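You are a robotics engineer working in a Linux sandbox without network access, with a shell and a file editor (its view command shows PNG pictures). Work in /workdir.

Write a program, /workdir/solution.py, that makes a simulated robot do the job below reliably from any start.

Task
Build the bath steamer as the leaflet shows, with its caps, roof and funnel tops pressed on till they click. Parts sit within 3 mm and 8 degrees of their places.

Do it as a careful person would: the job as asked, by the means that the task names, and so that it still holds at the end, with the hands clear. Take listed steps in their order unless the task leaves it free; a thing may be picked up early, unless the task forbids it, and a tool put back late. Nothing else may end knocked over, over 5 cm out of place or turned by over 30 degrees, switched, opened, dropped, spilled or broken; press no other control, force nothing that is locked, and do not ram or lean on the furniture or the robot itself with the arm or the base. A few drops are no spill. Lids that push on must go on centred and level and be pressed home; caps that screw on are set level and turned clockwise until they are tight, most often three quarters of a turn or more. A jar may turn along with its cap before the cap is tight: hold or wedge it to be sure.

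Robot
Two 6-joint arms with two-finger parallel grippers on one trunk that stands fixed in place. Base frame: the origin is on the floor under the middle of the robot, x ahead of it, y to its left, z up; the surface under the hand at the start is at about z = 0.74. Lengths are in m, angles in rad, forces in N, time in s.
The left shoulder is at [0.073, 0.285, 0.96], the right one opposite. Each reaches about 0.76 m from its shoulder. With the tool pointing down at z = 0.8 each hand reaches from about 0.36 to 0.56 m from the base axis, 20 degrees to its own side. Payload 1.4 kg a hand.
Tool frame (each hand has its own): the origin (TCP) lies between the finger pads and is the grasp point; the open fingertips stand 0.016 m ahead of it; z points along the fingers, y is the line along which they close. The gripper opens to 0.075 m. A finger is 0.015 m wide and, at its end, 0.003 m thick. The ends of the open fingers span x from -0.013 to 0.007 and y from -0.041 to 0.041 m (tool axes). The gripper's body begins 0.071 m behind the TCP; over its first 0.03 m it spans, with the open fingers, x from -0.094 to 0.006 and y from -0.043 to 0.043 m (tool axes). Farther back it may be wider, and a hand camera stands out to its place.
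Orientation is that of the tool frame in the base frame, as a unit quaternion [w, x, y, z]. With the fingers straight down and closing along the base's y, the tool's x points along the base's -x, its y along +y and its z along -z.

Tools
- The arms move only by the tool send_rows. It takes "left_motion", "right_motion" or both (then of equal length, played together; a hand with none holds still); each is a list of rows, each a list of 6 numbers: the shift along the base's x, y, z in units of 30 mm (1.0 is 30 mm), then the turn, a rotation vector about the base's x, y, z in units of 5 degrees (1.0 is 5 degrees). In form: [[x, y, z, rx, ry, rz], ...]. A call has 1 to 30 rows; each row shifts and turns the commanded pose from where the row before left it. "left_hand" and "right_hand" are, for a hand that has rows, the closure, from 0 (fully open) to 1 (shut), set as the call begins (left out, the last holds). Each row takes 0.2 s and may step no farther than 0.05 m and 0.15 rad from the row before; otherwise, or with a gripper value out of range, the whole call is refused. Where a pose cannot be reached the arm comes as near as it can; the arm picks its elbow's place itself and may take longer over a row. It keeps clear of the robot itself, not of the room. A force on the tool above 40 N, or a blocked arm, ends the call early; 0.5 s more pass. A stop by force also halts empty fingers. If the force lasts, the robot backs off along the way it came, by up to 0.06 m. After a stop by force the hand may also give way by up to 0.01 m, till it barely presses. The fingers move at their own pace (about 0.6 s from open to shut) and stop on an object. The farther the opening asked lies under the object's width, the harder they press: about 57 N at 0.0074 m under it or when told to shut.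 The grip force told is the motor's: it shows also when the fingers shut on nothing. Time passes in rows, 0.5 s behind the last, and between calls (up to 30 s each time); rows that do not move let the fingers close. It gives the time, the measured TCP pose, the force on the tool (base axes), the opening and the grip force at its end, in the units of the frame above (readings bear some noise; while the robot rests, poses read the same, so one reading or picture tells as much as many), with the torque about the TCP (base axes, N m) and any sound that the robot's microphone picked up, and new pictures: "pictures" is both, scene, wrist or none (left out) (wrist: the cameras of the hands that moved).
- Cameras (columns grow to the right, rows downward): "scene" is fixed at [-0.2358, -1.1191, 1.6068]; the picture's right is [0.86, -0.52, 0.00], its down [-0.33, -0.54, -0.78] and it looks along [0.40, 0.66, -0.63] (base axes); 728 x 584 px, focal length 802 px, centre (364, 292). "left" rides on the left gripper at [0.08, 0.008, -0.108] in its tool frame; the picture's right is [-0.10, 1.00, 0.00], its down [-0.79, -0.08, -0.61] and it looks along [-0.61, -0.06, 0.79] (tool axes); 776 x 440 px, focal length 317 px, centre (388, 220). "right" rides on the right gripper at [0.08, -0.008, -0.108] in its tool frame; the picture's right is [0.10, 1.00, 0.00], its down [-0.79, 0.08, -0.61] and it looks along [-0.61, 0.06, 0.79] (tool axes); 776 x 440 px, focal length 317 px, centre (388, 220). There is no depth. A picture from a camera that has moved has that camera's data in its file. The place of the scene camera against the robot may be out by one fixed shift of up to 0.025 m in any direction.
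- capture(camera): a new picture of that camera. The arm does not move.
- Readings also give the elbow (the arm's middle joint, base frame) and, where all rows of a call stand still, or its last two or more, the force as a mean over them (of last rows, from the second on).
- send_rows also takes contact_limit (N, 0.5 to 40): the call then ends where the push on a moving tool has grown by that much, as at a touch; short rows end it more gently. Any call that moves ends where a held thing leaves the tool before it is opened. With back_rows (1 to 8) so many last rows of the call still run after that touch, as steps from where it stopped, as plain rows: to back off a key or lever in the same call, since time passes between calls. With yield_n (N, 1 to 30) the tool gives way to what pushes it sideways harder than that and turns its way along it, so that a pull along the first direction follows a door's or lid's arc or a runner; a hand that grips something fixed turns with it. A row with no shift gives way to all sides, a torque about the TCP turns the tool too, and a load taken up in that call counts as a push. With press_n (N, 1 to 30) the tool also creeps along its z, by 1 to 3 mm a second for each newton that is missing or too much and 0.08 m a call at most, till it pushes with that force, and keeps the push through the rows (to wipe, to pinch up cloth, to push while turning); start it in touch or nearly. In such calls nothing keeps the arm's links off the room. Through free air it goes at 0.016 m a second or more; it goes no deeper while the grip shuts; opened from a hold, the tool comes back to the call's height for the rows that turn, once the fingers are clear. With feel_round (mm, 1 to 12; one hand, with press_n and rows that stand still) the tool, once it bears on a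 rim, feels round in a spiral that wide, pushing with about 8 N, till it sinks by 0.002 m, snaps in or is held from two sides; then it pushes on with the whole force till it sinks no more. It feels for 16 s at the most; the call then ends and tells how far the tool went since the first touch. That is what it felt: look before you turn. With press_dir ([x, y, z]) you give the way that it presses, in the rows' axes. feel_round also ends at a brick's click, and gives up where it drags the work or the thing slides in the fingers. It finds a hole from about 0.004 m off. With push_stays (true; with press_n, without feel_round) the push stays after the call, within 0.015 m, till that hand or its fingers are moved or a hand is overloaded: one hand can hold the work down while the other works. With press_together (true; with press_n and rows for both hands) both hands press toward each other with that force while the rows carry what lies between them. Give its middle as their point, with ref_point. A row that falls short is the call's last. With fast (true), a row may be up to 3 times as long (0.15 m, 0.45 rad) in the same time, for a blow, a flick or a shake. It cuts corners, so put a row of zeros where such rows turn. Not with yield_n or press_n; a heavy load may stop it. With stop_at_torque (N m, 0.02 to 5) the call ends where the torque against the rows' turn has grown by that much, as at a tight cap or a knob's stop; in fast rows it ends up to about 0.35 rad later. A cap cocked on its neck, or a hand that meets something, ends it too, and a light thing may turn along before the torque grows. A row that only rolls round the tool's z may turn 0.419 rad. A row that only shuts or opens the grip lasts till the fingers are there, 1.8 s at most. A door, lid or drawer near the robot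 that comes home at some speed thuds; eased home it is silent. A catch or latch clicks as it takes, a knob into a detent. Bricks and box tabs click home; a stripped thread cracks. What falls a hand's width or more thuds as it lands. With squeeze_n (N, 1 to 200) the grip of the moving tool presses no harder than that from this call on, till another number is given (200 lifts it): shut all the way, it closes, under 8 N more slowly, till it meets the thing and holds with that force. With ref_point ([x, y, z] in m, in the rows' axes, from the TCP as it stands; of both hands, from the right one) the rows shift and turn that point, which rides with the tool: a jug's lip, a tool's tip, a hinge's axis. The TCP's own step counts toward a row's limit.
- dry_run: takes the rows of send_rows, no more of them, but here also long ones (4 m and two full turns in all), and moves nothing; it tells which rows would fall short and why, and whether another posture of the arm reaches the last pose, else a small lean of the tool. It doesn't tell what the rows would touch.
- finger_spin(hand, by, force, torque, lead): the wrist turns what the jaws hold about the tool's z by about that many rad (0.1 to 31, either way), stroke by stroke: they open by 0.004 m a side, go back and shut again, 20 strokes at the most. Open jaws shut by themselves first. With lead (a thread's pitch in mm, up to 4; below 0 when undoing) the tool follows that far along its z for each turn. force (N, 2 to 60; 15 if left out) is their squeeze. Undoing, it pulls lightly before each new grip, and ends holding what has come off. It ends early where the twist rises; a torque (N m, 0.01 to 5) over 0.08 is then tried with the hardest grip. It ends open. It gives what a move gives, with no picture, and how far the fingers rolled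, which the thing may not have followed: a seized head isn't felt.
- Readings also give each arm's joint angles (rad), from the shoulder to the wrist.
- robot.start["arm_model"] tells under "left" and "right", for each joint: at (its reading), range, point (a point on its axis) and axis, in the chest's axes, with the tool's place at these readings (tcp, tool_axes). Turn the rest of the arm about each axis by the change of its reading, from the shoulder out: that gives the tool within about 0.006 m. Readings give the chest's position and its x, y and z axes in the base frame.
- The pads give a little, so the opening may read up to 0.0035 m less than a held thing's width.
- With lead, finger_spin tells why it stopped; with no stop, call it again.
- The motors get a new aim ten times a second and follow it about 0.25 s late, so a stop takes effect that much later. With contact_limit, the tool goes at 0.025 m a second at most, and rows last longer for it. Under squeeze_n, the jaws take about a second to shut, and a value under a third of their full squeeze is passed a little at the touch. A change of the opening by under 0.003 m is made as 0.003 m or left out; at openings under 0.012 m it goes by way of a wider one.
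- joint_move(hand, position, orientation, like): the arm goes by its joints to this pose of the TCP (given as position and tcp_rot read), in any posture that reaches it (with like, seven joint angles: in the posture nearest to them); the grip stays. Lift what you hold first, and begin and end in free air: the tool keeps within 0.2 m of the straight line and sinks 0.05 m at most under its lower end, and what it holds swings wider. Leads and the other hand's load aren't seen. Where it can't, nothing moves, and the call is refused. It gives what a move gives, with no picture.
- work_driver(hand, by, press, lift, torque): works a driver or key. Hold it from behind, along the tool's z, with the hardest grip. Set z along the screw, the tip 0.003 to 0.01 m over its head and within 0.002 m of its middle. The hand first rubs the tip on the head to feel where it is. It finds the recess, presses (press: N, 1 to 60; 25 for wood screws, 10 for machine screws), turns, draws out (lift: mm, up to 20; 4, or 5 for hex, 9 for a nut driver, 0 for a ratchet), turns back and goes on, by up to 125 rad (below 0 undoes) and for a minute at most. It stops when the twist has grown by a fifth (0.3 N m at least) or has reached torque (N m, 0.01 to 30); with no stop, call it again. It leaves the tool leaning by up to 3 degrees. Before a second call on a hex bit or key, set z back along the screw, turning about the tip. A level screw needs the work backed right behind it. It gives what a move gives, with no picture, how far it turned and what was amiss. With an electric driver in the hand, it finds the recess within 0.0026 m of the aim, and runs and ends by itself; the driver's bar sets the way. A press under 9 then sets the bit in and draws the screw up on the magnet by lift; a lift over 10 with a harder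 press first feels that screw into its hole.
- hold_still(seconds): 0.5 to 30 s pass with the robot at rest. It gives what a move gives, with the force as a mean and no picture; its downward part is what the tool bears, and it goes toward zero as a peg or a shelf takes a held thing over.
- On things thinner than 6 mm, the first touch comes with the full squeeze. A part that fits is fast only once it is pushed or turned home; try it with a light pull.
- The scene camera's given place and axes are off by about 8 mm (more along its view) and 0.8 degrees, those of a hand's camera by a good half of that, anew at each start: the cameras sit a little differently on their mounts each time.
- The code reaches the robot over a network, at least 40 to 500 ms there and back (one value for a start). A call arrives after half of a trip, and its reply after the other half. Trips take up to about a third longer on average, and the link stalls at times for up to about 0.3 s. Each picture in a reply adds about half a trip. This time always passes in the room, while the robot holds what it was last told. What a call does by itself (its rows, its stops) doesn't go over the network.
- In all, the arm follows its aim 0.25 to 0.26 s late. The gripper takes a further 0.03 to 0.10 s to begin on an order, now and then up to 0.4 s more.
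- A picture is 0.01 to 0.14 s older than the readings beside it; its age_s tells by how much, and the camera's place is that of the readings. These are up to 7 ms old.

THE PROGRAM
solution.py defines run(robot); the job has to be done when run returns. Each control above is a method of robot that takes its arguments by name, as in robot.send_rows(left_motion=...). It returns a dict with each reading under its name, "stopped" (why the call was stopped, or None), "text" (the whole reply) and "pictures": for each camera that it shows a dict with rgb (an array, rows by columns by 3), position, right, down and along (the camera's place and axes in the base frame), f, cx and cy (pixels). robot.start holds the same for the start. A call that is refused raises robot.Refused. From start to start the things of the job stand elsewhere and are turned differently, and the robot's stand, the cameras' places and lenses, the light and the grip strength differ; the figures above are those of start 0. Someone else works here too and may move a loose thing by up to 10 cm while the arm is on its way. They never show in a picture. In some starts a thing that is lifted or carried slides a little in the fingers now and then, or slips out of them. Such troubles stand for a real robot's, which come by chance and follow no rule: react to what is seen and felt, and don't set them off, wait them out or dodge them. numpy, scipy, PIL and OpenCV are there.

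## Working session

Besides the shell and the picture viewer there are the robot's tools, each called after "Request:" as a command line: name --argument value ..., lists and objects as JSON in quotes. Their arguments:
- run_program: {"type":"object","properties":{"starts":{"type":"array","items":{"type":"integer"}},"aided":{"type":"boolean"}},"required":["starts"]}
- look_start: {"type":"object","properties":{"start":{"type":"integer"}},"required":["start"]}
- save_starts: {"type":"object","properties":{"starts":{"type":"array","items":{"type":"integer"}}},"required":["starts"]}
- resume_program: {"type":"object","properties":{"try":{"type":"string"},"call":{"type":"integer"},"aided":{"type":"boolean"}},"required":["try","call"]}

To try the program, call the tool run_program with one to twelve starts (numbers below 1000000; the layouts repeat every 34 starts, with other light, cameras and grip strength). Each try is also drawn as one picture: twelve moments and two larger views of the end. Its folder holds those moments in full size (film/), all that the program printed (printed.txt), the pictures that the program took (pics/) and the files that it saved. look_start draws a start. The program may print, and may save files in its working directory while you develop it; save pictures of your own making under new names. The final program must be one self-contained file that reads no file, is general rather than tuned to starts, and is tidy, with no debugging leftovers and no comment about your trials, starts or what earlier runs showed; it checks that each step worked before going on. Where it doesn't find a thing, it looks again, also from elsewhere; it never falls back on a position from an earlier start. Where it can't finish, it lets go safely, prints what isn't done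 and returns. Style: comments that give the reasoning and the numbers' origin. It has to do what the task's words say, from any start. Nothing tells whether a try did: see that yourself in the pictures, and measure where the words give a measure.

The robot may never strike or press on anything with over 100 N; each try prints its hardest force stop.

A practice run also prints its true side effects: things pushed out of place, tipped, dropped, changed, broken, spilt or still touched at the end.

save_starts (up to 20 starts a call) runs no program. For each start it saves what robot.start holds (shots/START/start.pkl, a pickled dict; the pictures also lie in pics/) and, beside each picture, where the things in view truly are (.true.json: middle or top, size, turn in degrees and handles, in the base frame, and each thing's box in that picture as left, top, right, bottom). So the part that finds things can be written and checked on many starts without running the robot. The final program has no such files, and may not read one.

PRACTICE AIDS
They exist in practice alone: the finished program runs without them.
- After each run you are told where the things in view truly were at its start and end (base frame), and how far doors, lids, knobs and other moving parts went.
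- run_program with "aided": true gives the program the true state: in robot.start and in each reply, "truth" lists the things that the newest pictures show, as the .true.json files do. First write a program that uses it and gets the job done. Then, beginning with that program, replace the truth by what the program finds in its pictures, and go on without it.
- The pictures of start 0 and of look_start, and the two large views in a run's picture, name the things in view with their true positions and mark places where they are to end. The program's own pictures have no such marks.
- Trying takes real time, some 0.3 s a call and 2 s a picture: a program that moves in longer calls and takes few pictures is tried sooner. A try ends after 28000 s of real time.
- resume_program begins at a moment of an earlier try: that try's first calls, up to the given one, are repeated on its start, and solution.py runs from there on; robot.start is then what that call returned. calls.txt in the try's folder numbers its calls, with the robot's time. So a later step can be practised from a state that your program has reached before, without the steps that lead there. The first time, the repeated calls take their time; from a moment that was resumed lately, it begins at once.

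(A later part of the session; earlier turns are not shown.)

```bash
cd /workdir && cat src/a_geom.py src/b_models.py
```

```text
import collections
import contextlib
import functools
import itertools

import cv2
import numpy as np
from scipy.spatial import ConvexHull
from scipy.spatial.transform import Rotation

MM = 1e-3
DEG = np.pi / 180
TABLE_Z = 0.74
UP = np.array([0.0, 0.0, 1.0])
inv = np.linalg.inv
norm = np.linalg.norm


# ---------------------------------------------------------------- poses (4 x 4)

def pose(position=(0, 0, 0), rotation=None):
    out = np.eye(4)
    out[:3, 3] = position
    if rotation is not None:
        out[:3, :3] = rotation
    return out


def rot(vector):
    return cv2.Rodrigues(np.array(vector, float))[0]


def rotvec(rotation):
    return Rotation.from_matrix(rotation[:3, :3]).as_rotvec()


def upright(x, y, yaw=0.0, z=TABLE_Z):
    return pose((x, y, z), rot(UP * yaw))


def yaw_of(frame):
    return np.arctan2(frame[1, 0], frame[0, 0])


def apply(frame, points):
    return np.asarray(points) @ frame[:3, :3].T + frame[:3, 3]


def nudged(frame, step):
    """The frame shifted by step[:3] and turned about its own origin by step[3:]."""
    return pose(frame[:3, 3] + step[:3], rot(step[3:]) @ frame[:3, :3])


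def gap(frame, origin):
    """The step that nudges origin onto frame."""
    return np.r_[frame[:3, 3] - origin[:3, 3], rotvec(frame[:3, :3] @ origin[:3, :3].T)]


def shifted(frame, vector):
    return pose(frame[:3, 3] + vector, frame[:3, :3])


def wrap(angle, period=2 * np.pi):
    return (angle + period / 2) % period - period / 2


# ---------------------------------------------------------------- shapes

TABLE, RED, BLUE, YELLOW, GREEN, WHITE, BLACK, ORANGE, TAN, GREY = range(10)


class Solid:
    """A convex piece of one colour, from its corners in mm. A thin 'hollow'
    solid stands for the dark mouth of a hole; a 'vague' one hides what lies
    behind it but is too rough a likeness to measure by."""

    def __init__(self, corners, colour, hollow=False, vague=False):
        self.corners = np.asarray(corners, float) * MM
        self.colour, self.hollow, self.vague = colour, hollow, vague
        hull = ConvexHull(self.corners)
        faces = hull.equations
        self.planes = faces[np.unique(faces.round(4), axis=0, return_index=True)[1]]
        edges = [(*np.delete(hull.simplices[i], k), i, j)
                 for i, near in enumerate(hull.neighbors) for k, j in enumerate(near)
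                 if j > i and faces[i, :3] @ faces[j, :3] < 0.99999]
        # Edges are cut into short pieces, so that those outside a picture can be left out.
        pieces = [(ends, faces[[i, j]]) for a, b, i, j in edges for ends in itertools.pairwise(
            np.linspace(*self.corners[[a, b]], 2 + int(norm(self.corners[a] - self.corners[b]) / (12 * MM))))]
        self.edges, self.sides = map(np.array, zip(*pieces))
        self.sharp = (self.sides[:, 0, :3] * self.sides[:, 1, :3]).sum(1) < np.cos(60 * DEG)
        self.centre = (self.corners.min(0) + self.corners.max(0)) / 2
        self.radius = norm(self.corners - self.centre, axis=1).max()


def lathe(profile, x=0.0, y=0.0, sides=28):
    """Corners of an upright round body from its (radius, height) profile."""
    turn = np.arange(sides) * 2 * np.pi / sides
    grow = 1 + (np.pi / sides) ** 2 / 3      # gives the polygon the circle's mean radius
    return np.array([(x + grow * r * np.cos(a), y + grow * r * np.sin(a), z)
                     for r, z in profile for a in turn])


def box(xs, ys, zs):
    return np.array(list(itertools.product(xs, ys, zs)), float)


def rounded(corners, radius):
    """Corners of a body grown by a radius, which rounds its edges."""
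    ball = box(*[(-1, 0, 1)] * 3)
    ball = ball[ball.any(1)]
    ball *= 1.03 * radius / norm(ball, axis=1)[:, None]
    return (np.asarray(corners, float)[:, None] + ball).reshape(-1, 3)


def cast(bodies, eye, rays):
    """First hit of each ray on (solids, pose) bodies: depth in ray lengths,
    running number of the solid (-1 for none), its colour and its normal."""
    depth = np.full(len(rays), np.inf)
    which = np.full(len(rays), -1)
    colour = np.full(len(rays), TABLE)
    normal = np.tile(UP, (len(rays), 1))
    lengths = (rays ** 2).sum(1)
    number = itertools.count()
    for solids, frame in bodies:
        start, ways = apply(inv(frame), eye), rays @ frame[:3, :3]
        for solid, index in zip(solids, number):
            to_centre = solid.centre - start
            near = np.flatnonzero(to_centre @ to_centre - (ways @ to_centre) ** 2 / lengths
                                  < solid.radius ** 2)
            if not len(near):
                continue
            slope = ways[near] @ solid.planes[:, :3].T + 1e-12
            reach = -(solid.planes[:, :3] @ start + solid.planes[:, 3]) / slope
            entry = np.where(slope < 0, reach, -np.inf)
            first = entry.max(1)
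            hit = (first < np.where(slope > 0, reach, np.inf).min(1)) & (0 < first) & (first < depth[near])
            near = near[hit]
            depth[near], which[near], colour[near] = first[hit], index, solid.colour
            normal[near] = 0 if solid.hollow else solid.planes[entry[hit].argmax(1), :3] @ frame[:3, :3].T
    return depth, which, colour, normal


# ---------------------------------------------------------------- the kit
# All sizes are in mm and were measured by fitting these shapes to close-up
# pictures. A part's origin is the middle of its foot (the wheel's, of its axle;
# the deck's, between its holes), and x points to the bow.

MAIN_DECK = 36.0
PINS, PIN_TOP = (-53.1, -3.1), 132.8                    # aft, fore
POST_X, POST_Y, POST_TOP = -151.2, 38.0, 52.9
SOCKETS, SOCKET_TOP = ((133.3, 0.0), (92.1, 23.0), (92.1, -23.0)), 45.1    # bow, port, starboard
AFT_STUD, FORE_STUD = (-63.1, 6.1, 26.9), (67.0, 7.9, 19.5)               # x, radius, top


def mouth(radius, z, colour, x=0.0, y=0.0):
    return Solid(lathe([(radius, z - 0.1), (radius, z + 0.1)], x, y), colour, hollow=True)


def hull_shape():
    side = np.array([(-116.9, 48.6), (77.2, 48.6), (111.8, 41.7), (141.3, 26.0), (162.8, 5.4)])
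    plan = np.r_[side, side * (1, -1)]
    solids = [Solid(rounded([(x, y, z) for x, y in plan for z in (32.0, MAIN_DECK - 1.2)], 1.2), TAN),
              Solid([(x, y, 30.8) for x, y in plan] + [(0.93 * x - 4, 0.85 * y, 0) for x, y in plan],
                    BLUE, vague=True)]
    for s in (-1, 1):
        solids.append(Solid(rounded(box((-161.8, -115.1), (s * 28.4, s * 47.7), (20.2, 28.3)), 2), BLUE))
        for k in (-1, 1):      # the two prongs of a post, with a slot of 7 mm between
            solids.append(Solid([(POST_X + k * r * np.cos(a), s * POST_Y + r * np.sin(a), z)
                                 for r, z in ((7.9, 30.3), (7.9, POST_TOP - 1), (6.9, POST_TOP))
                                 for a in np.linspace(-1, 1, 11) * np.arccos(3.5 / r)], BLUE))
    for x in PINS:
        solids.append(Solid(lathe([(3.9, MAIN_DECK), (3.9, PIN_TOP - 2), (2.4, PIN_TOP)], x), WHITE))
    for x, y in SOCKETS:
        solids += [Solid(lathe([(13.7, MAIN_DECK), (13.7, SOCKET_TOP)], x, y), TAN),
                   mouth(10.6, SOCKET_TOP, TAN, x, y)]
    return solids


def wheel_shape():
    solids = [Solid(box((3, 27.5), (-20, 20), (-1, 1)) @ rot((0, (k + 0.5) * np.pi / 4, 0)), RED)
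              for k in range(8)]
    for radius, start, end, colour in ((18.9, 20, 22.1, RED), (4.3, 22.1, 28.9, YELLOW), (2.8, 28.9, 44.8, YELLOW)):
        solids += [Solid(lathe([(radius, s * start), (radius, s * end)])[:, [0, 2, 1]], colour) for s in (-1, 1)]
    return solids


def slab_shape(ends, half_width, height, hole, colour, studs=()):
    return ([Solid(box(ends, (-half_width, half_width), (0, height)), colour)]
            + [mouth(hole, z, colour, x) for x in (-25, 25) for z in (0, height)]
            + [Solid(lathe([(r, height), (r, top - 1.5), (r - 1.5, top)], x), colour) for x, r, top in studs])


def ring_shape(colour):
    return [Solid(lathe([(12.3, 0), (12.3, 15.3), (11.8, 15.8)]), colour),
            mouth(4.9, 15.8, colour), mouth(4.9, 0, colour)]


def figure_shape(coat, hat):
    head = [(8.4 * np.cos(a), 35.5 + 8.4 * np.sin(a)) for a in np.linspace(-1, 0.7, 6)]
    return [Solid(lathe([(8.7, 0), (9.7, 1), (9.7, 23.4), (6.4, 29.8)]), coat), Solid(lathe(head), TAN),
            Solid(lathe([(7.4, 40.2), (9.4, 44.4), (9.4, 45.4), (5.6, 46.4)]), hat)]


SHAPES = {
    "hull": hull_shape(),
    "deck": slab_shape((-82.9, 89.9), 28.9, 8.6, 4.6, GREEN, (AFT_STUD, FORE_STUD)),
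    "saloon": slab_shape((-80, 80), 26, 29.4, 4.4, WHITE),
    "wheel": wheel_shape(),
    "roof": [Solid(lathe([(20.9, 0), (20.9, 8.8), (12.5, 12.4), (3.1, 14)]), RED), mouth(14.5, 0, RED)],
    "wheelhouse": [Solid(lathe([(18, 0), (18, 27.7)]), YELLOW),
                   Solid(lathe([(13.9, 27.7), (13.9, 32.8), (12.4, 34.3)]), YELLOW), mouth(8.7, 0, YELLOW)],
    "mast": [Solid(lathe([(8.8, 0), (9.8, 1), (9.8, 24.1), (3.2, 29.5)]), WHITE),
             Solid(lathe([(3.2, 29.5), (3.2, 94.8), (1.7, 96.3)]), WHITE),
             Solid([(x, y, z) for x, z in ((-3.2, 73.3), (-3.2, 92.9), (-32.6, 83.1)) for y in (-0.5, 0.5)], RED)],
    "sailor": figure_shape(GREEN, YELLOW),
    "captain": figure_shape(BLACK, WHITE),
    "lifebuoy": [Solid(lathe([(11 + 4.7 * np.cos(a), 4.8 + 4.8 * np.sin(a))
                              for a in np.linspace(-1.57, 1.57, 7)]), ORANGE)],
    "red ring": ring_shape(RED),
    "blue ring": ring_shape(BLUE),
    "white ring": ring_shape(WHITE),
    "funnel top": [Solid(lathe([(12.3, 0), (12.3, 13.2)]), BLACK), Solid(lathe([(14.4, 13.2), (14.4, 15.8)]), BLACK)],
    "cap": [Solid(lathe([(11.3, 0), (11.3, 9.6), (9.4, 11.5)]), YELLOW), mouth(8.5, 0, YELLOW)],
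}
ROUND = set(SHAPES) - {"hull", "deck", "saloon", "wheel", "mast"}


# ---------------------------------------------------------------- the robot

SIDES = {"left": 1, "right": -1}
OPEN = 0.0755
# The hand cameras on their mounts as the robot's description gives them.
MOUNTS = {side: pose((0.0798, s * 0.0078, -0.1077), Rotation.from_matrix(
    [[-s * 0.0972, -0.7871, -0.6091], [0.9953, -s * 0.077, -s * 0.0594], [0, -0.612, 0.7909]]).as_matrix())
    for side, s in SIDES.items()}
# The fingers as their own camera sees them: (tool x, outward from the pad, tool z).
KNUCKLE = [(8, 0.3, -14), (-23.7, 0.3, -4.7), (6.2, 7.1, -12.6), (-27, 5, -14)]
TIP = KNUCKLE + [(4.8, 0, 15.6), (-6.2, 0, 15.5), (5.6, 2.5, 15.2), (-7, 1.6, 15), (5, 0, 11), (5, 3, 11)]
ROOTS = {1: KNUCKLE + [(12, 2.5, -70), (-70.9, 3.6, -56.9), (-61, 18, -66), (6.9, 22, -50.4), (2.8, 25.6, -67.4)],
         -1: KNUCKLE + [(12, 1.7, -66), (-70.9, 3.6, -56.9), (-61, 18, -66), (5.4, 25.2, -61.6), (7, 23.7, -54.6)]}
SLIDES = {1: box((-20, 15), (-42, 24), (-90, -66)), -1: box((-40, 10), (0, 22), (-90, -68.5))}
FINGERS = {(side, s * k): [Solid(np.array(corners) * (1, s * k, 1), GREY, vague=vague) for corners, vague in (
    (TIP, False), (ROOTS[k], False), (SLIDES[k], True), (box((-96, -50), (2, 20), (-76, -64)), True))]
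    for side, s in SIDES.items() for k in (1, -1)}
# Plate, wrist, camera and its stalk, from scene pictures.
PALMS = {side: [Solid(corners, GREY, vague=True) for corners in (
    box((-94, 6), (-45, 45), (-104, -72)), lathe([(31, -104), (31, -215)], -44, sides=12),
    apply(mount, box((-14, 14), (-14, 14), (-24, 0)) * MM) / MM, box((-20, 80), (-12, 12), (-132, -114)))]
    for side, mount in MOUNTS.items()}
# The shelf that carries the arms, from hand pictures. It can hide the table's near edge.
SHELF = [Solid(box((-100, 178), (-410, 410), (815, 856)), GREY, vague=True)]

# Links and joint ranges of robot.start["arm_model"]. The elbow is straight at 0.24 rad
# and is kept away from that, where the arm loses a direction and friction reads as
# a great force. The wrist is kept 0.1 rad from its stop, as its true angle is only estimated.
UPPER_ARM, FOREARM, WRIST_LINK, TOOL_LINK = 0.264, (-0.06, 0.0, 0.245), 0.074, (0.044, 0.0, 0.1663)
LOWEST = np.array([-2.58, -1.536, 0.5, -1.47, 0.035, -2.059])
HIGHEST = np.array([3.02, 2.059, 3.054, 1.47, 3.107, 2.059])


def hand_bodies(side, opening, tool=np.eye(4)):
    return ([(FINGERS[side, k], tool @ pose((0, k * opening / 2, 0))) for k in (1, -1)]
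            + [(PALMS[side], tool)])


def shoulder(side):
    return np.array([0.06, 0.3 * SIDES[side], 0.96])


def chain(side, joints):
    """The tool's pose, and the place and axis of each joint."""
    s = -SIDES[side]
    links = (shoulder(side), (0.02, 0, 0), (0, 0, UPPER_ARM), FOREARM, (0, 0, WRIST_LINK), (0, 0, 0))
    axes = np.array([(0, 0, s), (0, 1, 0), (0, 1, 0), (0, 1, 0), (s, 0, 0), (0, 0, s)], float)
    frame, places = np.eye(4), np.zeros((6, 3))
    for i, angle in enumerate(joints - (0, 0, 0, 0, np.pi / 2, 0)):
        frame = frame @ pose(links[i], rot(axes[i] * angle))
        places[i], axes[i] = frame[:3, 3], frame[:3, :3] @ axes[i]
    return frame @ pose(TOOL_LINK), places, axes


def joints_for(side, tools):
    """Joint angles for one tool pose or many. Beyond reach the elbow comes out
    straight, which is outside its allowed range."""
    s = -SIDES[side]
    x, y, z = np.moveaxis(tools[..., :3, 3] - tools[..., :3, :3] @ TOOL_LINK - shoulder(side), -1, 0)
    swing = np.arctan2(y, x)
    cos, sin = np.cos(swing)[..., None], np.sin(swing)[..., None]
    ahead = cos * tools[..., 0, :3] + sin * tools[..., 1, :3]
    aside = cos * tools[..., 1, :3] - sin * tools[..., 0, :3]
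    pitch = np.arctan2(ahead[..., 2], tools[..., 2, 2]) % (2 * np.pi)
    out, up = np.hypot(x, y) - 0.02 - WRIST_LINK * np.sin(pitch), z - WRIST_LINK * np.cos(pitch)
    fore = norm(FOREARM)
    bend = np.arccos(np.clip((out ** 2 + up ** 2 - UPPER_ARM ** 2 - fore ** 2) / (2 * UPPER_ARM * fore), -1, 1))
    lean = np.arctan2(out, up) - np.arctan2(fore * np.sin(bend), UPPER_ARM + fore * np.cos(bend))
    elbow = bend - np.arctan2(FOREARM[0], FOREARM[2])
    return np.stack([s * swing, lean, elbow, pitch - lean - elbow, np.arccos(np.clip(s * aside[..., 2], -1, 1)),
                     s * np.arctan2(aside[..., 0], aside[..., 1])], -1)


def hand_pose(position, heading, tilt):
    """Fingers down, closing level, and then tilted forward toward the heading."""
    return pose(position, rot(UP * heading) @ rot((0, np.pi - tilt, 0)))
```

```bash
cd /workdir && cat src/c_view.py
```

```text
# ---------------------------------------------------------------- pictures

# Colours as log(R/G), log(B/G) and log brightness, each less the table's, which
# takes out exposure and cast. Per colour, measured on the parts: the mean, the
# direction (degrees) in which light and shade spread its tint, and the spread
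# along that direction, across it and in brightness.
PAINTS = np.array([
    (0.00, 0.00, -0.05, -70, 0.035, 0.014, 0.25),      # TABLE
    (0.64, -0.08, -0.52, -5, 0.130, 0.060, 0.30),      # RED
    (-0.17, 0.33, -0.40, -52, 0.090, 0.035, 0.28),     # BLUE
    (0.16, -0.60, -0.15, -83, 0.130, 0.035, 0.25),     # YELLOW
    (-0.29, -0.31, -0.32, 42, 0.080, 0.040, 0.25),     # GREEN
    (0.07, 0.02, 0.12, -70, 0.045, 0.018, 0.20),       # WHITE
    (0.08, -0.03, -0.85, -70, 0.045, 0.025, 0.17),     # BLACK
    (0.42, -0.36, -0.22, -62, 0.100, 0.035, 0.25),     # ORANGE
    (0.17, -0.14, 0.03, -55, 0.040, 0.018, 0.20),      # TAN
    (0.09, -0.02, -0.60, -70, 0.045, 0.020, 0.20)])    # GREY
GAMMA = 2.2
# The table as a grid of 1 cm cells.
CELL, CORNER, GRID = 0.01, np.array([-0.2, -1.0]), (130, 180)
CELLS = box(*(CORNER[i] + CELL * np.arange(GRID[i]) for i in (0, 1)), [TABLE_Z])


def cell_of(points):
    return tuple(((points[..., :2] - CORNER) / CELL).round().astype(int).clip(0, np.subtract(GRID, 1)).T)


def tints(rgb):
    red, green, blue = np.moveaxis(np.log(rgb + 10), -1, 0)
    return np.stack([red - green, blue - green, (red + green + blue) / 3], -1)


class View:
    """One picture with the pose of its camera (x right, y down, z along)."""

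    def __init__(self, picture, frame):
        self.frame, self.f = frame, picture["f"]
        self.centre = np.array([picture["cx"], picture["cy"]]) - 0.5
        # A lens blurs in linear light, so only there does an edge stay in its place.
        self.light = cv2.GaussianBlur((picture["rgb"].astype(np.float32) / 255) ** GAMMA, (0, 0), 0.8)
        self.rgb = 255 * self.light ** (1 / GAMMA)
        self.size = np.array(self.rgb.shape[1::-1])
        self.table = self.table_tint()
        self.colours = self.odds(self.rgb)
        self.tabletop = np.ones(GRID, np.uint8)

    def rays(self, pixels):
        flat = (np.reshape(pixels, (-1, 2)) - self.centre) / self.f
        return np.c_[flat, np.ones(len(flat))] @ self.frame[:3, :3].T

    def local(self, points):
        return (points - self.frame[:3, 3]) @ self.frame[:3, :3]

    def project(self, points):
        local = self.local(points)
        return local[..., :2] / np.maximum(local[..., 2:], 5 * MM) * self.f + self.centre

    def ground(self, pixels, z=TABLE_Z):
        rays, eye = self.rays(pixels), self.frame[:3, 3]
        return eye + rays * ((z - eye[2]) / np.minimum(rays[:, 2], -1e-3))[:, None]

    def shows(self, pixels, margin=0):
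        return ((pixels >= margin) & (pixels <= self.size - 1 - margin)).all(-1)

    def table_tint(self):
        """The commonest tint on the table's plane, greener ones counting for more."""
        pixels = box(range(0, self.size[0], 4), range(0, self.size[1], 4), [0])[:, :2].astype(int)
        spots = self.ground(pixels)
        tint = tints(self.rgb[pixels[:, 1], pixels[:, 0]])
        pink = tint[:, 0] + 0.35 * tint[:, 1]
        weight = np.exp(-pink / 0.035) * (pink > -0.17) * np.exp(2 * tint[:, 2])
        weight *= 0.01 + ((abs(spots[:, 0] - 0.5) < 0.3) & (abs(spots[:, 1] + 0.15) < 0.6))
        counts, reds, blues = np.histogram2d(*tint[:, :2].T, 80, [(-0.4, 0.4), (-0.5, 0.3)], weights=weight)
        i, j = np.unravel_index(cv2.GaussianBlur(counts, (0, 0), 1.5).argmax(), counts.shape)
        return np.median(tint[np.hypot(tint[:, 0] - reds[i] - 0.005, tint[:, 1] - blues[j] - 0.005) < 0.04], 0)

    def odds(self, rgb):
        """For each RGB value the probability of each colour."""
        tint = (tints(rgb) - self.table)[..., None, :] - PAINTS[:, :3].astype(np.float32)
        cos, sin = np.cos(PAINTS[:, 3] * DEG), np.sin(PAINTS[:, 3] * DEG)
        far = (((tint[..., 0] * cos + tint[..., 1] * sin) / PAINTS[:, 4]) ** 2
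               + ((tint[..., 1] * cos - tint[..., 0] * sin) / PAINTS[:, 5]) ** 2
               + (tint[..., 2] / PAINTS[:, 6]) ** 2)
        like = (1 + far / 6) ** -4 / PAINTS[:, 4:].prod(1) ** 0.5
        like /= like.sum(-1, keepdims=True)
        like[..., BLACK] = like[..., GREY] = like[..., BLACK] + like[..., GREY]    # too alike to tell
        return like.astype(np.float32)

    def outline(self, bodies, others, spacing=3.0):
        """Points on the edges of the bodies that this camera should see."""
        eye = self.frame[:3, 3]
        found, number = [], itertools.count()
        for solids, frame in bodies:
            start = apply(inv(frame), eye)
            for solid, index in zip(solids, number):
                facing = solid.sides[..., :3] @ start + solid.sides[..., 3] > 0
                ends = apply(frame, solid.edges[(facing[:, 0] != facing[:, 1]) | (facing.all(1) & solid.sharp)])
                ends = ends[(self.local(ends)[..., 2] > 0.015).all(1) & self.shows(self.project(ends)).any(1)]
                if solid.vague or not len(ends):
                    continue
                seen = self.project(ends)
                way = seen[:, 1] - seen[:, 0]
                length = norm(way, axis=1) + 1e-9
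                run = np.cumsum(length)
                marks = np.arange(spacing / 2, run[-1], max(spacing, run[-1] / 400))
                on = np.searchsorted(run, marks)
                share = ((run[on] - marks) / length[on])[:, None]
                across = way[on, ::-1] * (1, -1) / length[on, None]
                inside = self.project(apply(frame, solid.corners.mean(0)))
                across *= np.sign(((seen[on, 0] - inside) * across).sum(1) + 1e-9)[:, None]
                found.append(np.c_[ends[on, 0] * share + ends[on, 1] * (1 - share), across, np.full(len(on), index)])
        found = np.concatenate(found) if found else np.zeros((0, 6))
        found = found[self.shows(self.project(found[:, :3]), 4)]
        points, across, index = found[:, :3], found[:, 3:5], found[:, 5]
        probes = self.project(points) + across * np.array([-2.0, -0.7, 0.7, 2.5])[:, None, None]
        depth, which, colour, normal = (a.reshape(4, len(points), *a.shape[1:]) for a in
                                        cast(list(bodies) + list(others), eye, self.rays(probes)))
        # Beyond the table there are walls and the leaflet, all of them pale.
        colour[(colour == TABLE) & (self.tabletop[cell_of(self.ground(probes[3]))] == 0)] = WHITE
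        bare = (which[1] == index) & ((depth[2] > self.local(points)[:, 2] - 2 * MM) | (which[2] == index))
        # Where one colour meets itself, only shading shows the edge: tops are
        # brighter than walls, and walls brighter than holes.
        light = normal[..., 2] + normal.any(-1)
        same = colour[1] == colour[2]
        dark = np.isin(colour[1:3], (BLACK, GREY)).all(0)
        keep = (bare & ~dark & (colour[0] == colour[1]) & (colour[2] == colour[3])
                & (~same | ((abs(light[1] - light[2]) > 0.6) & (which[2] >= 0))))
        return points[keep], across[keep], colour[1, keep], colour[2, keep], np.sign(light[2] - light[1])[keep]

    def trace(self, outline, reach):
        """Where the picture shows each outline point's edge, and how surely (0 to 1)."""
        points, across, inner, outer, brighter = outline
        steps = np.arange(-reach - 3, reach + 3.1, 0.5)
        start = self.project(points)
        line = (start[:, None] + steps[:, None] * across[:, None]).astype(np.float32)
        aside = (across[:, None, ::-1] * (1, -1)).astype(np.float32)
        light = sum(cv2.remap(self.light, line + k * aside, None, cv2.INTER_CUBIC,
                              borderMode=cv2.BORDER_REPLICATE) for k in (-1, 0, 1)).clip(0.003) / 3
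        rgb = 255 * light ** (1 / GAMMA)
        rows = np.arange(len(points))
        odds = self.odds(rgb)
        odds[..., ORANGE] += odds[..., WHITE]      # the lifebuoy has white bands
        odds[..., WHITE] += 0.7 * odds[..., GREY]  # and white looks grey in deep shade
        own, other = odds[rows, :, inner], odds[rows, :, outer]
        same = (inner == outer)[:, None]
        change = (light[:, 2:] - light[:, :-2])[:, 4:-4]
        grey = change.mean(2)
        # Brightness counts little beside tint, as shadows change it too.
        contrast = np.where(same, (0.5 * grey * brighter[:, None]).clip(0),
                            np.hypot(norm(change - grey[..., None], axis=2), 0.5 * grey))
        before, peak, after = contrast[:, :-2], contrast[:, 1:-1], contrast[:, 2:]
        within = (own[:, :-12] + own[:, 2:-10]) / 2
        beyond = (other[:, 12:] + other[:, 10:-2]) / 2
        fits = np.where(same, 0.6 * beyond * within.clip(0.4), within * (0.75 * beyond + 0.25 * (1 - own[:, 12:])))
        # Glare and shade can change a colour past knowing, but the step across
        # the edge still goes the right way.
        tint = tints(rgb) * (1, 1, 0.35)
        step, due = tint[:, 11:-1] - tint[:, 1:-11], (PAINTS[outer] - PAINTS[inner])[:, None, :3] * (1, 1, 0.35)
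        agrees = (step * due).sum(2) / (norm(step, axis=2) * norm(due, axis=2) + 1e-3)
        fits = np.maximum(fits, 0.5 * agrees.clip(0) ** 2)
        levels = peak * (rgb.mean(2) / light.mean(2))[:, 6:-6] / GAMMA
        sure = np.sqrt(fits.clip(0)) * levels ** 2 / (levels ** 2 + 4) * ((peak >= before) & (peak > after))
        best = (sure * levels ** 0.25 * np.exp(-0.5 * (steps[6:-6] / reach) ** 2)).argmax(1)
        before, peak, after = before[rows, best], peak[rows, best], after[rows, best]
        offset = steps[6 + best] + 0.25 * ((after - before) / (2 * peak - before - after + 1e-9)).clip(-1, 1)
        return start + across * offset[:, None], sure[rows, best] * (sure[rows, best] > 0.15)

    def support(self, bodies, others):
        """The number of outline points that the picture bears out, less what chance gives."""
        outline = self.outline(bodies, others)
        if not len(outline[0]):
            return 0.0
        seen, sure = self.trace(outline, 2)
        return (sure * (norm(seen - self.project(outline[0]), axis=1) < 1.3) - 0.25).sum()

    def pennant(self, frame, others):
        """The turn about its pole that lays a mast's pennant on the picture's red;
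        0 unless that explains 25 pixels more than now, and twice as many."""
        yaws, cell = np.arange(0, 360, 4) * DEG, 2.0
        cloth = box(np.arange(-32, -5, cell), [0], np.arange(74, 93, cell)) * MM
        cloth = cloth[(cloth @ SHAPES["mast"][2].planes[:, :3].T + SHAPES["mast"][2].planes[:, 3]).max(1) < 0]
        frames = frame @ np.array([upright(0, 0, yaw, 0) for yaw in yaws])
        points, eye = np.array([apply(turned, cloth) for turned in frames]), self.frame[:3, 3]
        depth, _, behind, _ = cast(others + [(SHAPES["mast"][:2], frame)], eye, (points - eye).reshape(-1, 3))
        pixels, away = self.project(points), self.local(points)[..., 2].clip(0.02)
        telling = ((depth > 1) & (behind != RED)).reshape(len(yaws), -1) & self.shows(pixels)
        area = abs(((points - eye) * frames[:, None, :3, 1]).sum(2)) * (cell * MM * self.f) ** 2 / away ** 3
        red = cv2.remap(self.colours[..., RED], pixels.astype(np.float32), None, cv2.INTER_LINEAR)
        score = ((red - 0.35) * area * telling).sum(1) * (telling.mean(1) > 0.6)
        return yaws[score.argmax()] * (score.max() > max(2 * score[0], score[0] + 25, 12))

    def slide(self, outline, span):
        """The shift in pixels that best lays an outline on the picture's colours."""
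        points, across, inner, outer, _ = (a[outline[2] != outline[3]][::1 + len(a) // 300] for a in outline)
        steps = np.arange(-span, span + 1, 2)
        shifts = box(steps, steps, [0])[:, :2]
        score = -0.05 * (norm(shifts, axis=1) / span) ** 2
        odds = []
        for side, colour in ((-2.5, inner), (3, outer), (3, inner)):
            at = (self.project(points) + side * across + shifts[:, None]).round().astype(int).clip(0, self.size - 1)
            odds.append(self.colours[at[..., 1], at[..., 0], colour])
        score += (odds[0] * (odds[1] + 0.5 * (1 - odds[2]))).sum(1) / max(len(points), 1)
        return shifts[score.argmax()]

    def fit(self, bodies, frame, others, prior, span=0, reaches=(6, 3, 2)):
        """Move the bodies, given in a frame, until their edges lie on the picture's.

        prior is the information matrix of that frame as given; span is how many
        pixels off it may be. Gives the new frame, the share of the outline that
        was found, the information that the picture itself holds, and the number
        of edge points that it bears out, less what chance gives.
        """
        now = frame
        for reach in ([None] if span else []) + list(reaches):
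            outline = self.outline([(solids, now @ place) for solids, place in bodies], others)
            points, across = outline[:2]
            if len(points) < 8:
                return Fit(frame, 0.0, np.zeros((6, 6)), 0)
            if reach is None:
                seen, sure = self.project(points) + self.slide(outline, span), np.full(len(points), 2 / len(points))
            else:
                seen, sure = self.trace(outline, reach)
            own = apply(inv(now), points)
            for slack in (np.inf,) * 3 if reach is None else np.geomspace(reach, max(0.5, reach / 6), 5):
                points = apply(now, own)
                miss = ((seen - self.project(points)) * across).sum(1)
                local = self.local(points)
                pull = np.c_[across, -(across * local[:, :2]).sum(1) / local[:, 2]] * self.f / local[:, 2:]
                pull = pull @ self.frame[:3, :3].T
                slopes = np.c_[pull, np.cross(points - now[:3, 3], pull)]
                # Each point counts as good to 1 px only, since neighbours err alike.
                weight = sure / (1 + (miss / slack) ** 2)
                info = slopes.T * weight @ slopes
                now = nudged(now, np.linalg.solve(info + prior, slopes.T * weight @ miss - prior @ gap(now, frame)))
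        hits = sure / (1 + (miss / 1.3) ** 4)
        plain = outline[2] != outline[3]
        self.last = (self.project(points), seen, sure, miss, across, outline)  #DEV
        return Fit(now, hits[plain].sum() / max(plain.sum(), 8), info, (hits - 0.3).sum())


Fit = collections.namedtuple("Fit", "frame share info support")


def belief(shift, turn, axes=np.eye(3)):
    """Information matrix from spreads in mm and degrees along the given axes."""
    spread = np.r_[np.ones(3) * shift * MM, np.ones(3) * turn * DEG]
    axes = np.kron(np.eye(2), axes)
    return axes / spread ** 2 @ axes.T
```

```bash
cd /workdir && cat src/d_world.py
```

```text
# ---------------------------------------------------------------- where things are

KIT = ("hull", "deck", "saloon", "wheel", "roof", "wheelhouse", "mast", "sailor", "captain", "lifebuoy",
       *2 * ("red ring", "blue ring", "white ring", "funnel top", "cap"))
SLABS = ("hull", "deck", "saloon")
FOUND, ABSENT = 0.5, 0.3       # share of its outline that a picture shows of a thing that is there, or isn't


def lever(arm):
    """Turns a rigid body's step at one point into its step at that point plus arm."""
    out = np.eye(6)
    out[:3, 3:] = np.cross(np.eye(3), arm).T
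    return out


class Thing:
    def __init__(self, kind, slot):
        self.kind, self.solids, self.slot = kind, SHAPES[kind], slot
        self.frame = None      # None while it is not found or is in a hand
        self.seat = None       # its step in the leaflet, once it is on the steamer
        self.berth = None      # and then its pose in the hull's frame
        self.last = None       # where it was when it went missing
        self.doubts = 0        # pictures in a row that should have shown it and didn't
        self.glimpses = 0      # pictures that showed it since, but too poorly to go by
        self.searches = 0      # made for it in vain
        self.askew = False     # whether it may lean on something
        self.votes = 0.0       # for its lying this way round

    def __repr__(self):
        return self.kind


class World:
    """A Kalman filter over the poses of all things and the errors of both arms.

    An arm's readings are off by degrees, but repeatably so. Its 24 numbers are
    offsets of its joints, of its base and of its tool, which leave about 0.5 mm
    and 0.2 degrees unexplained, and that rest, which fades as the arm moves on.
    """
    ARM_SPREAD = np.r_[np.array([1.2, 1.2, 1.2, 2.0, 2.0, 3.0]) * DEG,
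                       [8 * MM] * 3, [0.8 * DEG] * 3, [2.5 * MM] * 3, [0.3 * DEG] * 3,
                       [0.7 * MM] * 3, [0.2 * DEG] * 3]
    PIVOT = (0.27, 0.0, 0.0)       # from the shoulder to where the readings err least

    def __init__(self):
        self.slots = {"left": slice(0, 24), "right": slice(24, 48)}
        self.errors = {side: np.zeros(24) for side in SIDES}
        self.looked = {side: np.eye(4) for side in SIDES}
        self.things = [Thing(kind, slice(48 + 6 * i, 54 + 6 * i)) for i, kind in enumerate(KIT)]
        self.hull = self.things[0]
        self.failed = []       # (side, tool pose) of tries that went wrong
        self.start_over()

    def start_over(self):
        """Keep the estimates but forget how sure they were."""
        self.spread = np.diag(np.r_[self.ARM_SPREAD, self.ARM_SPREAD, np.zeros(6 * len(KIT))] ** 2)
        self.bare = np.zeros(len(CELLS), bool)
        for thing in self.known():
            self.put(thing, thing.frame)

    def known(self, but=None):
        return [thing for thing in self.things if thing.frame is not None and thing is not but]

    def bodies(self, but=None):
        return [(thing.solids, thing.frame) for thing in self.known(but)]

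    def steamer(self):
        return [thing for thing in self.known() if thing.seat or thing is self.hull]

    def tabletop(self, clouds=()):
        """The cells where bare table was seen or these points lie, and gaps of up to 12 cm between them."""
        table = cv2.morphologyEx(np.uint8(self.bare.reshape(GRID)), cv2.MORPH_OPEN, np.ones((3, 3)))
        for points in clouds:
            table[cell_of(points)] = 1
        return cv2.morphologyEx(table, cv2.MORPH_CLOSE, np.ones((13, 13)))

    def offsets(self, side):
        """An arm's errors as joint angles, a pose before the arm and a pose behind it."""
        joints, base, own, rest = self.errors[side].reshape(4, 6)
        pivot = pose(shoulder(side) + self.PIVOT)
        return joints, nudged(pivot, base) @ inv(pivot), nudged(pose(), own + rest)

    def tool(self, side, read):
        """The true pose of a tool that reads so, and its slopes by the arm's errors."""
        joints, before, behind = self.offsets(side)
        tool, places, axes = chain(side, joints_for(side, read) + joints)
        own = np.kron(np.eye(2), tool[:3, :3])
        return before @ tool @ behind, np.c_[np.c_[np.cross(axes, tool[:3, 3] - places), axes].T,
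                                             lever(tool[:3, 3] - shoulder(side) - self.PIVOT), own, own]

    def joints(self, side, tools):
        """What the joints read when the tool truly has these poses."""
        joints, before, behind = self.offsets(side)
        return joints_for(side, inv(before) @ tools @ inv(behind)) - joints

    def leeway(self, side, tools):
        """How far, in rad, the tightest joint is from the end of its range, as read or in truth."""
        joints = np.array([self.joints(side, tools), joints_for(side, tools)])
        return np.minimum(joints - LOWEST, HIGHEST - joints).min((0, -1))

    def reading(self, side, tool):
        return chain(side, self.joints(side, tool))[0]

    def put(self, thing, frame):
        """Set a thing's pose anew, or with None take it off the map. The hull takes its parts along."""
        thing.frame, thing.doubts, thing.votes = frame, 0, 0.0
        self.spread[thing.slot] = self.spread[:, thing.slot] = 0
        if frame is not None and thing.seat:
            follows = lever(frame[:3, 3] - self.hull.frame[:3, 3])
            self.spread[thing.slot] = follows @ self.spread[self.hull.slot]
            self.spread[:, thing.slot] = self.spread[:, self.hull.slot] @ follows.T
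        if frame is not None:
            self.spread[thing.slot, thing.slot] += inv(freedom(thing))
        for part in self.things:
            if part.seat and thing is self.hull:
                self.put(part, None if frame is None else frame @ part.berth)

    def lose(self, thing):
        log("lost", thing)  #DEV
        thing.last = thing.frame
        self.put(thing, None)

    def loosen(self, things, prior):
        """Allow that these things have moved as one body."""
        ways = np.zeros((len(self.spread), 6))
        for thing in things:
            ways[thing.slot] = lever(thing.frame[:3, 3] - things[0].frame[:3, 3])
        self.spread += ways @ inv(prior) @ ways.T

    def arrive(self, side, read):
        step = gap(read, self.looked[side])
        kept = 0.97 * np.exp(-norm(step[:3]) / 0.15 - norm(step[3:]) / 0.5)
        rest = slice(self.slots[side].stop - 6, self.slots[side].stop)
        self.looked[side] = read
        self.errors[side][-6:] *= kept
        self.spread[rest] *= kept
        self.spread[:, rest] *= kept
        self.distrust(side, np.sqrt(1 - kept ** 2))

    def distrust(self, side, times):
        rest = slice(self.slots[side].stop - 6, self.slots[side].stop)
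        self.spread[rest, rest] += np.diag((times * self.ARM_SPREAD[-6:]) ** 2)

    def update(self, slopes, info, pull):
        """Take in a measurement of slopes @ state, given in information form."""
        shared = self.spread @ slopes.T
        # No fit is truer than the shapes are, about 0.15 mm.
        gain = shared @ inv(np.eye(6) + info @ (slopes @ shared + inv(belief(0.15, 0.1))))
        step = gain @ pull
        self.spread -= gain @ info @ shared.T
        self.spread = (self.spread + self.spread.T) / 2
        for side in SIDES:
            self.errors[side] += step[self.slots[side]]
        for thing in self.known():
            thing.frame = nudged(thing.frame, step[thing.slot])


def rests(kind):
    """The poses in which a part can lie on the table, its upright one first."""
    over, aside, along = rot((np.pi, 0, 0)), rot((np.pi / 2, 0, 0)), rot((0, np.pi / 2, 0))
    turns = {"deck": (), "hull": (), "wheel": (), "saloon": (aside,), **dict.fromkeys(("roof", "cap", "wheelhouse"), (over, along)),
             "funnel top": (over, along, rot((0, 81 * DEG, 0))),
             "mast": [along @ rot(UP * roll * DEG) for roll in (-100, -60, -20, 20, 60, 100)]}.get(kind, (along,))
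    corners = np.concatenate([solid.corners for solid in SHAPES[kind] if not solid.hollow])
    return [pose((0, 0, -(corners @ turn[2]).min()), turn) for turn in (np.eye(3), *turns)]


def freedom(thing):
    """What is known of a thing just from its being in its seat or on the table.
    The wheel and a lying mast also roll, and the mast may rest on its tip or not."""
    axle = thing.frame[:3, 1 if thing.kind == "wheel" else 2]
    rolls = thing.kind in ("wheel", "mast") and abs(axle[2]) < 0.5
    rocks = 10 if rolls and thing.kind == "mast" else 1
    axes = np.c_[np.cross(axle, UP), axle, UP] if rolls else np.eye(3)
    if thing.seat:
        return belief(0.6, (0.3, 8 if rolls else 0.3, 1 if thing.kind in ("wheel", *SLABS) else 5), axes)
    if thing.askew:
        return belief((30, 30, 6), 15)
    return belief((30, 30, 0.3 * rocks ** 0.5), (0.3 * rocks, 8 if rolls else 0.3, 15), axes)


class Look:
    """One picture from a hand, and what it tells about the world."""

    def __init__(self, world, side, picture, mount, opening):
        self.world, self.side, self.mount, self.opening = world, side, mount, opening
        axes = Rotation.from_matrix(np.c_[picture["right"], picture["down"], picture["along"]])
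        self.read = pose(picture["position"], axes.as_matrix()) @ inv(MOUNTS[side])
        world.arrive(side, self.read)
        self.view = View(picture, world.tool(side, self.read)[0] @ mount)
        self.load, self.shares, self.seen = [], {}, set()
        self.aim()
        pixels = self.view.project(CELLS)
        shown = np.flatnonzero(self.view.shows(pixels) & (norm(self.view.local(CELLS), axis=1) < 0.75))
        table = cv2.erode(cv2.blur(self.view.colours[..., TABLE], (3, 3)), np.ones((3, 3)))
        world.bare[shown] |= table[tuple(pixels[shown, ::-1].round().astype(int).T)] > 0.7
        self.view.tabletop = world.tabletop()

    def aim(self):
        self.tool, self.slopes = self.world.tool(self.side, self.read)
        self.view.frame = self.tool @ self.mount

    def others(self, thing=None):
        return (hand_bodies(self.side, self.opening, self.tool) + self.world.bodies(thing) + [(SHELF, np.eye(4))]
                + [(solids, self.tool @ place) for solids, place in self.load])

    def exposed(self, thing):
        """How much of a thing's outline (0 to 1) nothing should hide."""
        body = [(thing.solids, thing.frame)]
        corners = apply(thing.frame, np.concatenate([solid.corners for solid in thing.solids]))
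        within = self.view.shows(self.view.project(corners), 4).mean()
        if not within or norm(self.view.local(thing.frame[:3, 3])) > 0.6:
            return 0.0
        alone, among = (self.view.outline(body, others, 5.0) for others in ([], self.others(thing)))
        return within * len(among[0]) / max(len(alone[0]), 8)

    def relation(self, thing):
        """Slopes of a thing's pose against the camera by the filter's state."""
        slopes = np.zeros((6, len(self.world.spread)))
        slopes[:, thing.slot] = np.eye(6)
        slopes[:, self.world.slots[self.side]] = -lever(thing.frame[:3, 3] - self.tool[:3, 3]) @ self.slopes
        return slopes

    def match(self, thing, span=0, reaches=(5, 3, 2), again=True):
        """Fit a thing near where it is believed to be; gives the fit and its pull."""
        slopes = self.relation(thing)
        prior = inv(slopes @ self.world.spread @ slopes.T + inv(belief((3, 3, 0.3), (0.3, 0.3, 3))))
        fit = self.view.fit([(thing.solids, np.eye(4))], thing.frame, self.others(thing), prior, span, reaches)
        # The pole fits however the mast is turned, so its pennant is looked for all round.
        turn = again and thing.kind == "mast" and fit.share > ABSENT and self.view.pennant(fit.frame, self.others(thing))
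        if turn:
            log("TURNED", turn / DEG)  #DEV
            thing.frame = thing.frame @ upright(0, 0, turn + yaw_of(inv(thing.frame) @ fit.frame), 0)
            self.world.loosen([thing], belief(0.01, (0.01, 0.01, 10), thing.frame[:3, :3]))
            return self.match(thing, span, reaches, False)
        return fit, (fit.info + prior) @ gap(fit.frame, thing.frame)

    def accept(self, thing, fit, pull):
        slopes = self.relation(thing)
        step = gap(fit.frame, thing.frame)
        spread = slopes @ self.world.spread @ slopes.T + inv(belief(0.4, (0.5, 0.5, 30)))
        as_known, if_moved = (pull @ inv(fit.info + inv(spread + more)) @ pull for more in (0, inv(belief((9, 9, 0.1), 0.1))))
        if if_moved - as_known > 16:
            # Four spreads off: the thing has been shifted, or the arm errs more than usual here.
            self.world.loosen(self.world.steamer() if thing is self.world.hull else [thing], 10 * freedom(thing))
            self.world.distrust(self.side, norm(step[:3]) / (2 * MM))
            log("shifted", thing, step * K6)  #DEV
        self.world.update(slopes, fit.info, pull)
        self.seen.add(thing)
        thing.doubts = 0
        self.aim()

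    def tell_ends(self, deck, frame):
        """Only holes and studs tell the deck's ends apart, so every picture gets a vote."""
        turn = upright(2 * deck.solids[0].centre[0], 0, np.pi, 0)
        others = self.others(deck) + [(deck.solids[:1], frame)]
        deck.votes += np.subtract(*(self.view.support([(deck.solids[1:], f)], others) for f in (frame, frame @ turn)))
        log("deck votes", deck.votes)  #DEV
        if deck.votes < 0:
            deck.frame, deck.votes = deck.frame @ turn, -deck.votes

    def follow(self):
        """Measure every known thing that is in view."""
        for thing in self.world.known():
            exposed = self.exposed(thing)
            if exposed < (0.08 if thing.kind in SLABS else 0.4):
                continue
            fit, pull = self.match(thing)
            if fit.share < 0.7:
                fit, pull = max((fit, pull), self.match(thing, 24, (8, 5, 3, 2), False), key=lambda m: m[0].share)
            note(self, thing, fit, exposed)  #DEV
            self.shares[thing] = fit.share
            if fit.share > FOUND:
                self.accept(thing, fit, pull)
                if thing.kind == "deck" and not thing.seat:
                    self.tell_ends(thing, fit.frame)
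            elif (fit.share < ABSENT and fit.support < 0 and norm(self.view.local(thing.frame[:3, 3])) < 0.42
                  and exposed > (0.2 if thing is self.world.hull else 0.65)):
                thing.doubts += 1

    def best_share(self, things):
        """How well the best seen of these things was found; 1 if none of them could be in view."""
        return max((self.shares[thing] for thing in things if thing in self.shares), default=1)

    def unexplained(self, floors):
        """The pixels that show no known solid, other than these."""
        mask = np.ones(self.view.size[::-1], np.uint8)
        shapes = [(solid, apply(frame, solid.corners)) for solids, frame in self.others() for solid in solids]
        for solid, corners in sorted(shapes, key=lambda shape: shape[1][:, 2].max()):
            if self.view.local(corners)[:, 2].min() > 5 * MM:
                outline = cv2.convexHull(self.view.project(corners).round().astype(np.int32))
                cv2.fillConvexPoly(mask, outline, int(solid in floors))
        return cv2.erode(mask, np.ones((5, 5)))

    def patches(self, kind, free):
        """Convex outlines of the patches of a part's main colour."""
        view, colour = self.view, SHAPES[kind][0].colour
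        mask = cv2.morphologyEx(np.uint8(view.colours[..., colour] > 0.5) * free, cv2.MORPH_OPEN, np.ones((3, 3)))
        masks = [cv2.morphologyEx(mask, cv2.MORPH_CLOSE, np.ones((15, 15) if kind == "lifebuoy" else (5, 5)))]
        if colour == WHITE:       # such a patch may run into the leaflet's, so it is also cut where the table ends
            spots = view.ground(np.indices(view.size).T, TABLE_Z + 0.02)
            masks.append(masks[0] * self.world.tabletop()[cell_of(spots)].reshape(mask.shape))
        patches = [cv2.convexHull(contour).astype(np.float32) for mask in masks
                   for contour in cv2.findContours(mask, cv2.RETR_LIST, cv2.CHAIN_APPROX_SIMPLE)[0]]
        return {patch.tobytes(): patch for patch in patches}.values()

    def floor_under(self, pixel, height):
        """The level on which something lies that is seen at this pixel, that high over its foot."""
        eye, ray = self.view.frame[:3, 3] - UP * height, self.view.rays(pixel)
        depth, _, _, normal = cast([(t.solids[:1], t.frame) for t in self.world.known() if t.kind in SLABS], eye, ray)
        return eye[2] + depth[0] * ray[0, 2] if depth[0] < np.inf and normal[0, 2] > 0.9 else TABLE_Z

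    def guesses(self, kind, free, fallen):
        """Poses in which a part would make one of the patches, best first."""
        view, found = self.view, []
        corners = np.concatenate([solid.corners for solid in SHAPES[kind] if solid.colour == SHAPES[kind][0].colour])
        middle = (corners.min(0) + corners.max(0)) / 2
        for patch in self.patches(kind, free):
            area, centre = moments(patch)
            local = view.local(view.ground(centre, TABLE_Z + 0.015)[0])
            width = np.sqrt(area) * local[2] / view.f
            if area < 60 or norm(local) > 0.55 or not 0.1 < width / np.ptp(corners, axis=0).max() < 1.6:
                continue
            for number, rest in enumerate(rests(kind)[:None if fallen else 1]):
                tries, height = [], apply(rest, middle)[2]
                floor = self.floor_under(centre, height) if fallen else TABLE_Z
                for yaw in np.arange(0, 1 if kind in ROUND and abs(rest[2, 2]) > 0.9 else 360, 10) * DEG:
                    frame = upright(*view.ground(centre, floor + height)[0, :2], yaw, floor) @ rest
                    for _ in range(3):
                        shape = cv2.convexHull(view.project(apply(frame, corners)).astype(np.float32))
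                        own, own_centre = moments(shape)
                        frame = shifted(frame, np.subtract(*view.ground([centre, own_centre], floor + height)))
                    both = cv2.intersectConvexConvex(patch, shape)[0]
                    tries.append((both / (area + own - both), frame))
                found += [(*t, number) for t in peaks(tries)[:4]]
        return sorted(found, key=lambda t: -t[0])[:8]

    def guesses_near(self, thing, free):
        """Poses near its last one in which a long thing, seen from above, covers most of its
        colour and least of the table's. This also finds one that is half hidden."""
        solids = [solid for solid in thing.solids if solid.colour == thing.solids[0].colour]
        low, high = np.percentile(np.concatenate([solid.corners for solid in solids]), (0, 100), 0)
        cell = (high - low).max() / 60
        steps = np.arange(-0.12 - 40 * cell, 0.12 + 40 * cell, cell)
        found = []
        for number, rest in enumerate(rests(thing.kind)):
            level = TABLE_Z + apply(rest, solids[0].centre)[2]
            spots = box(*(thing.last[i, 3] + steps for i in (0, 1)), [level]).reshape(len(steps), -1, 3)
            own, table = (cv2.remap(self.view.colours[..., colour] * free, self.view.project(spots).astype(np.float32),
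                                    None, cv2.INTER_LINEAR) for colour in (solids[0].colour, TABLE))
            tries = []
            for yaw in np.arange(0, 360, 5) * DEG:
                frame = upright(0, 0, yaw) @ rest
                frame[:2, 3] -= apply(frame, (low + high) / 2)[:2]
                plan = np.zeros((81, 81), np.float32)
                for solid in solids:
                    corners = apply(frame, solid.corners)[:, 1::-1] / cell + 40
                    cv2.fillConvexPoly(plan, cv2.convexHull(corners.round().astype(np.int32)), 1)
                rim = cv2.dilate(plan, np.ones((9, 9))) - plan
                right, bare, spilt = (cv2.filter2D(*pair, borderType=cv2.BORDER_CONSTANT) / plan.sum()
                                      for pair in ((own, -1, plan), (table, -1, plan), (own, -1, rim)))
                at = np.unravel_index((right - bare - spilt).argmax(), own.shape)
                tries.append((right[at] / (right + bare + spilt + 0.1)[at], shifted(frame, spots[at] * (1, 1, 0))))
            found += [(*t, number) for t in peaks(tries)[:2]]
        return found

    def discover(self, wanted, astray, least):
        """Look for missing things in whatever the known ones don't explain. One that has gone
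        astray may also have fallen over, and only a near and open view can tell how it lies."""
        world, self.view.tabletop = self.world, np.ones(GRID)
        for thing in wanted:
            dropped = thing.last is not None and thing.kind not in SLABS      # perhaps onto a slab
            floors = [SHAPES[kind][0] for kind in SLABS if dropped and SHAPES[kind][0].colour != thing.solids[0].colour]
            free = self.unexplained(floors)
            table = world.tabletop([apply(frame, cloud(other.kind)) for other, frame in (
                (thing, thing.last), (world.hull, world.hull.frame)) if frame is not None])
            tries, guesses = [], self.guesses(thing.kind, free, astray)
            if thing.last is not None and thing.kind in (*SLABS, "mast"):
                guesses += self.guesses_near(thing, free)
            for overlap, frame, rest in guesses:
                if astray and table[cell_of(apply(frame, cloud(thing.kind)))].mean() < 0.5:
                    continue
                world.put(thing, frame)
                fit, pull = self.match(thing, 0, (10, 6, 3, 2))
                if fit.share * overlap ** 0.5 > least:       # an upright part is likelier than a fallen one
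                    tries.append((fit.support * fit.share * overlap * (0.8 if rest else 1), thing.frame, fit, pull))
                note(self, thing, fit, -overlap)  #DEV
                world.put(thing, None)
            if not tries:
                continue
            _, frame, fit, pull = max(tries, key=lambda t: t[0])
            world.put(thing, frame)
            if astray and thing.glimpses < 3 and (norm(self.view.local(frame[:3, 3])) > 0.37
                                                  or self.exposed(thing) < (0.5 if thing is world.hull else 0.85)):
                world.put(thing, None)
                thing.last, thing.glimpses = fit.frame, thing.glimpses + 1
                log("glimpse", thing, fit.share, frame[:3, 3] * 1e3, frame[2, 2])  #DEV
            else:
                thing.last, thing.glimpses = None, 0
                log("found", thing, fit.share, frame[:3, 3] * 1e3, frame[2, 2])  #DEV
                self.accept(thing, fit, pull)


def peaks(tries):
    """Of (overlap, pose) pairs round a full turn, those that overlap well and better than their neighbours."""
    return sorted((t for i, t in enumerate(tries) if max(tries[i - 1][0], tries[(i + 1) % len(tries)][0], 0.55) <= t[0]),
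                  key=lambda t: -t[0])


def moments(polygon):
    """Area and centre of a polygon."""
    m = cv2.moments(polygon)
    return m["m00"], np.array([m["m10"], m["m01"]]) / (m["m00"] + 1e-9)
```

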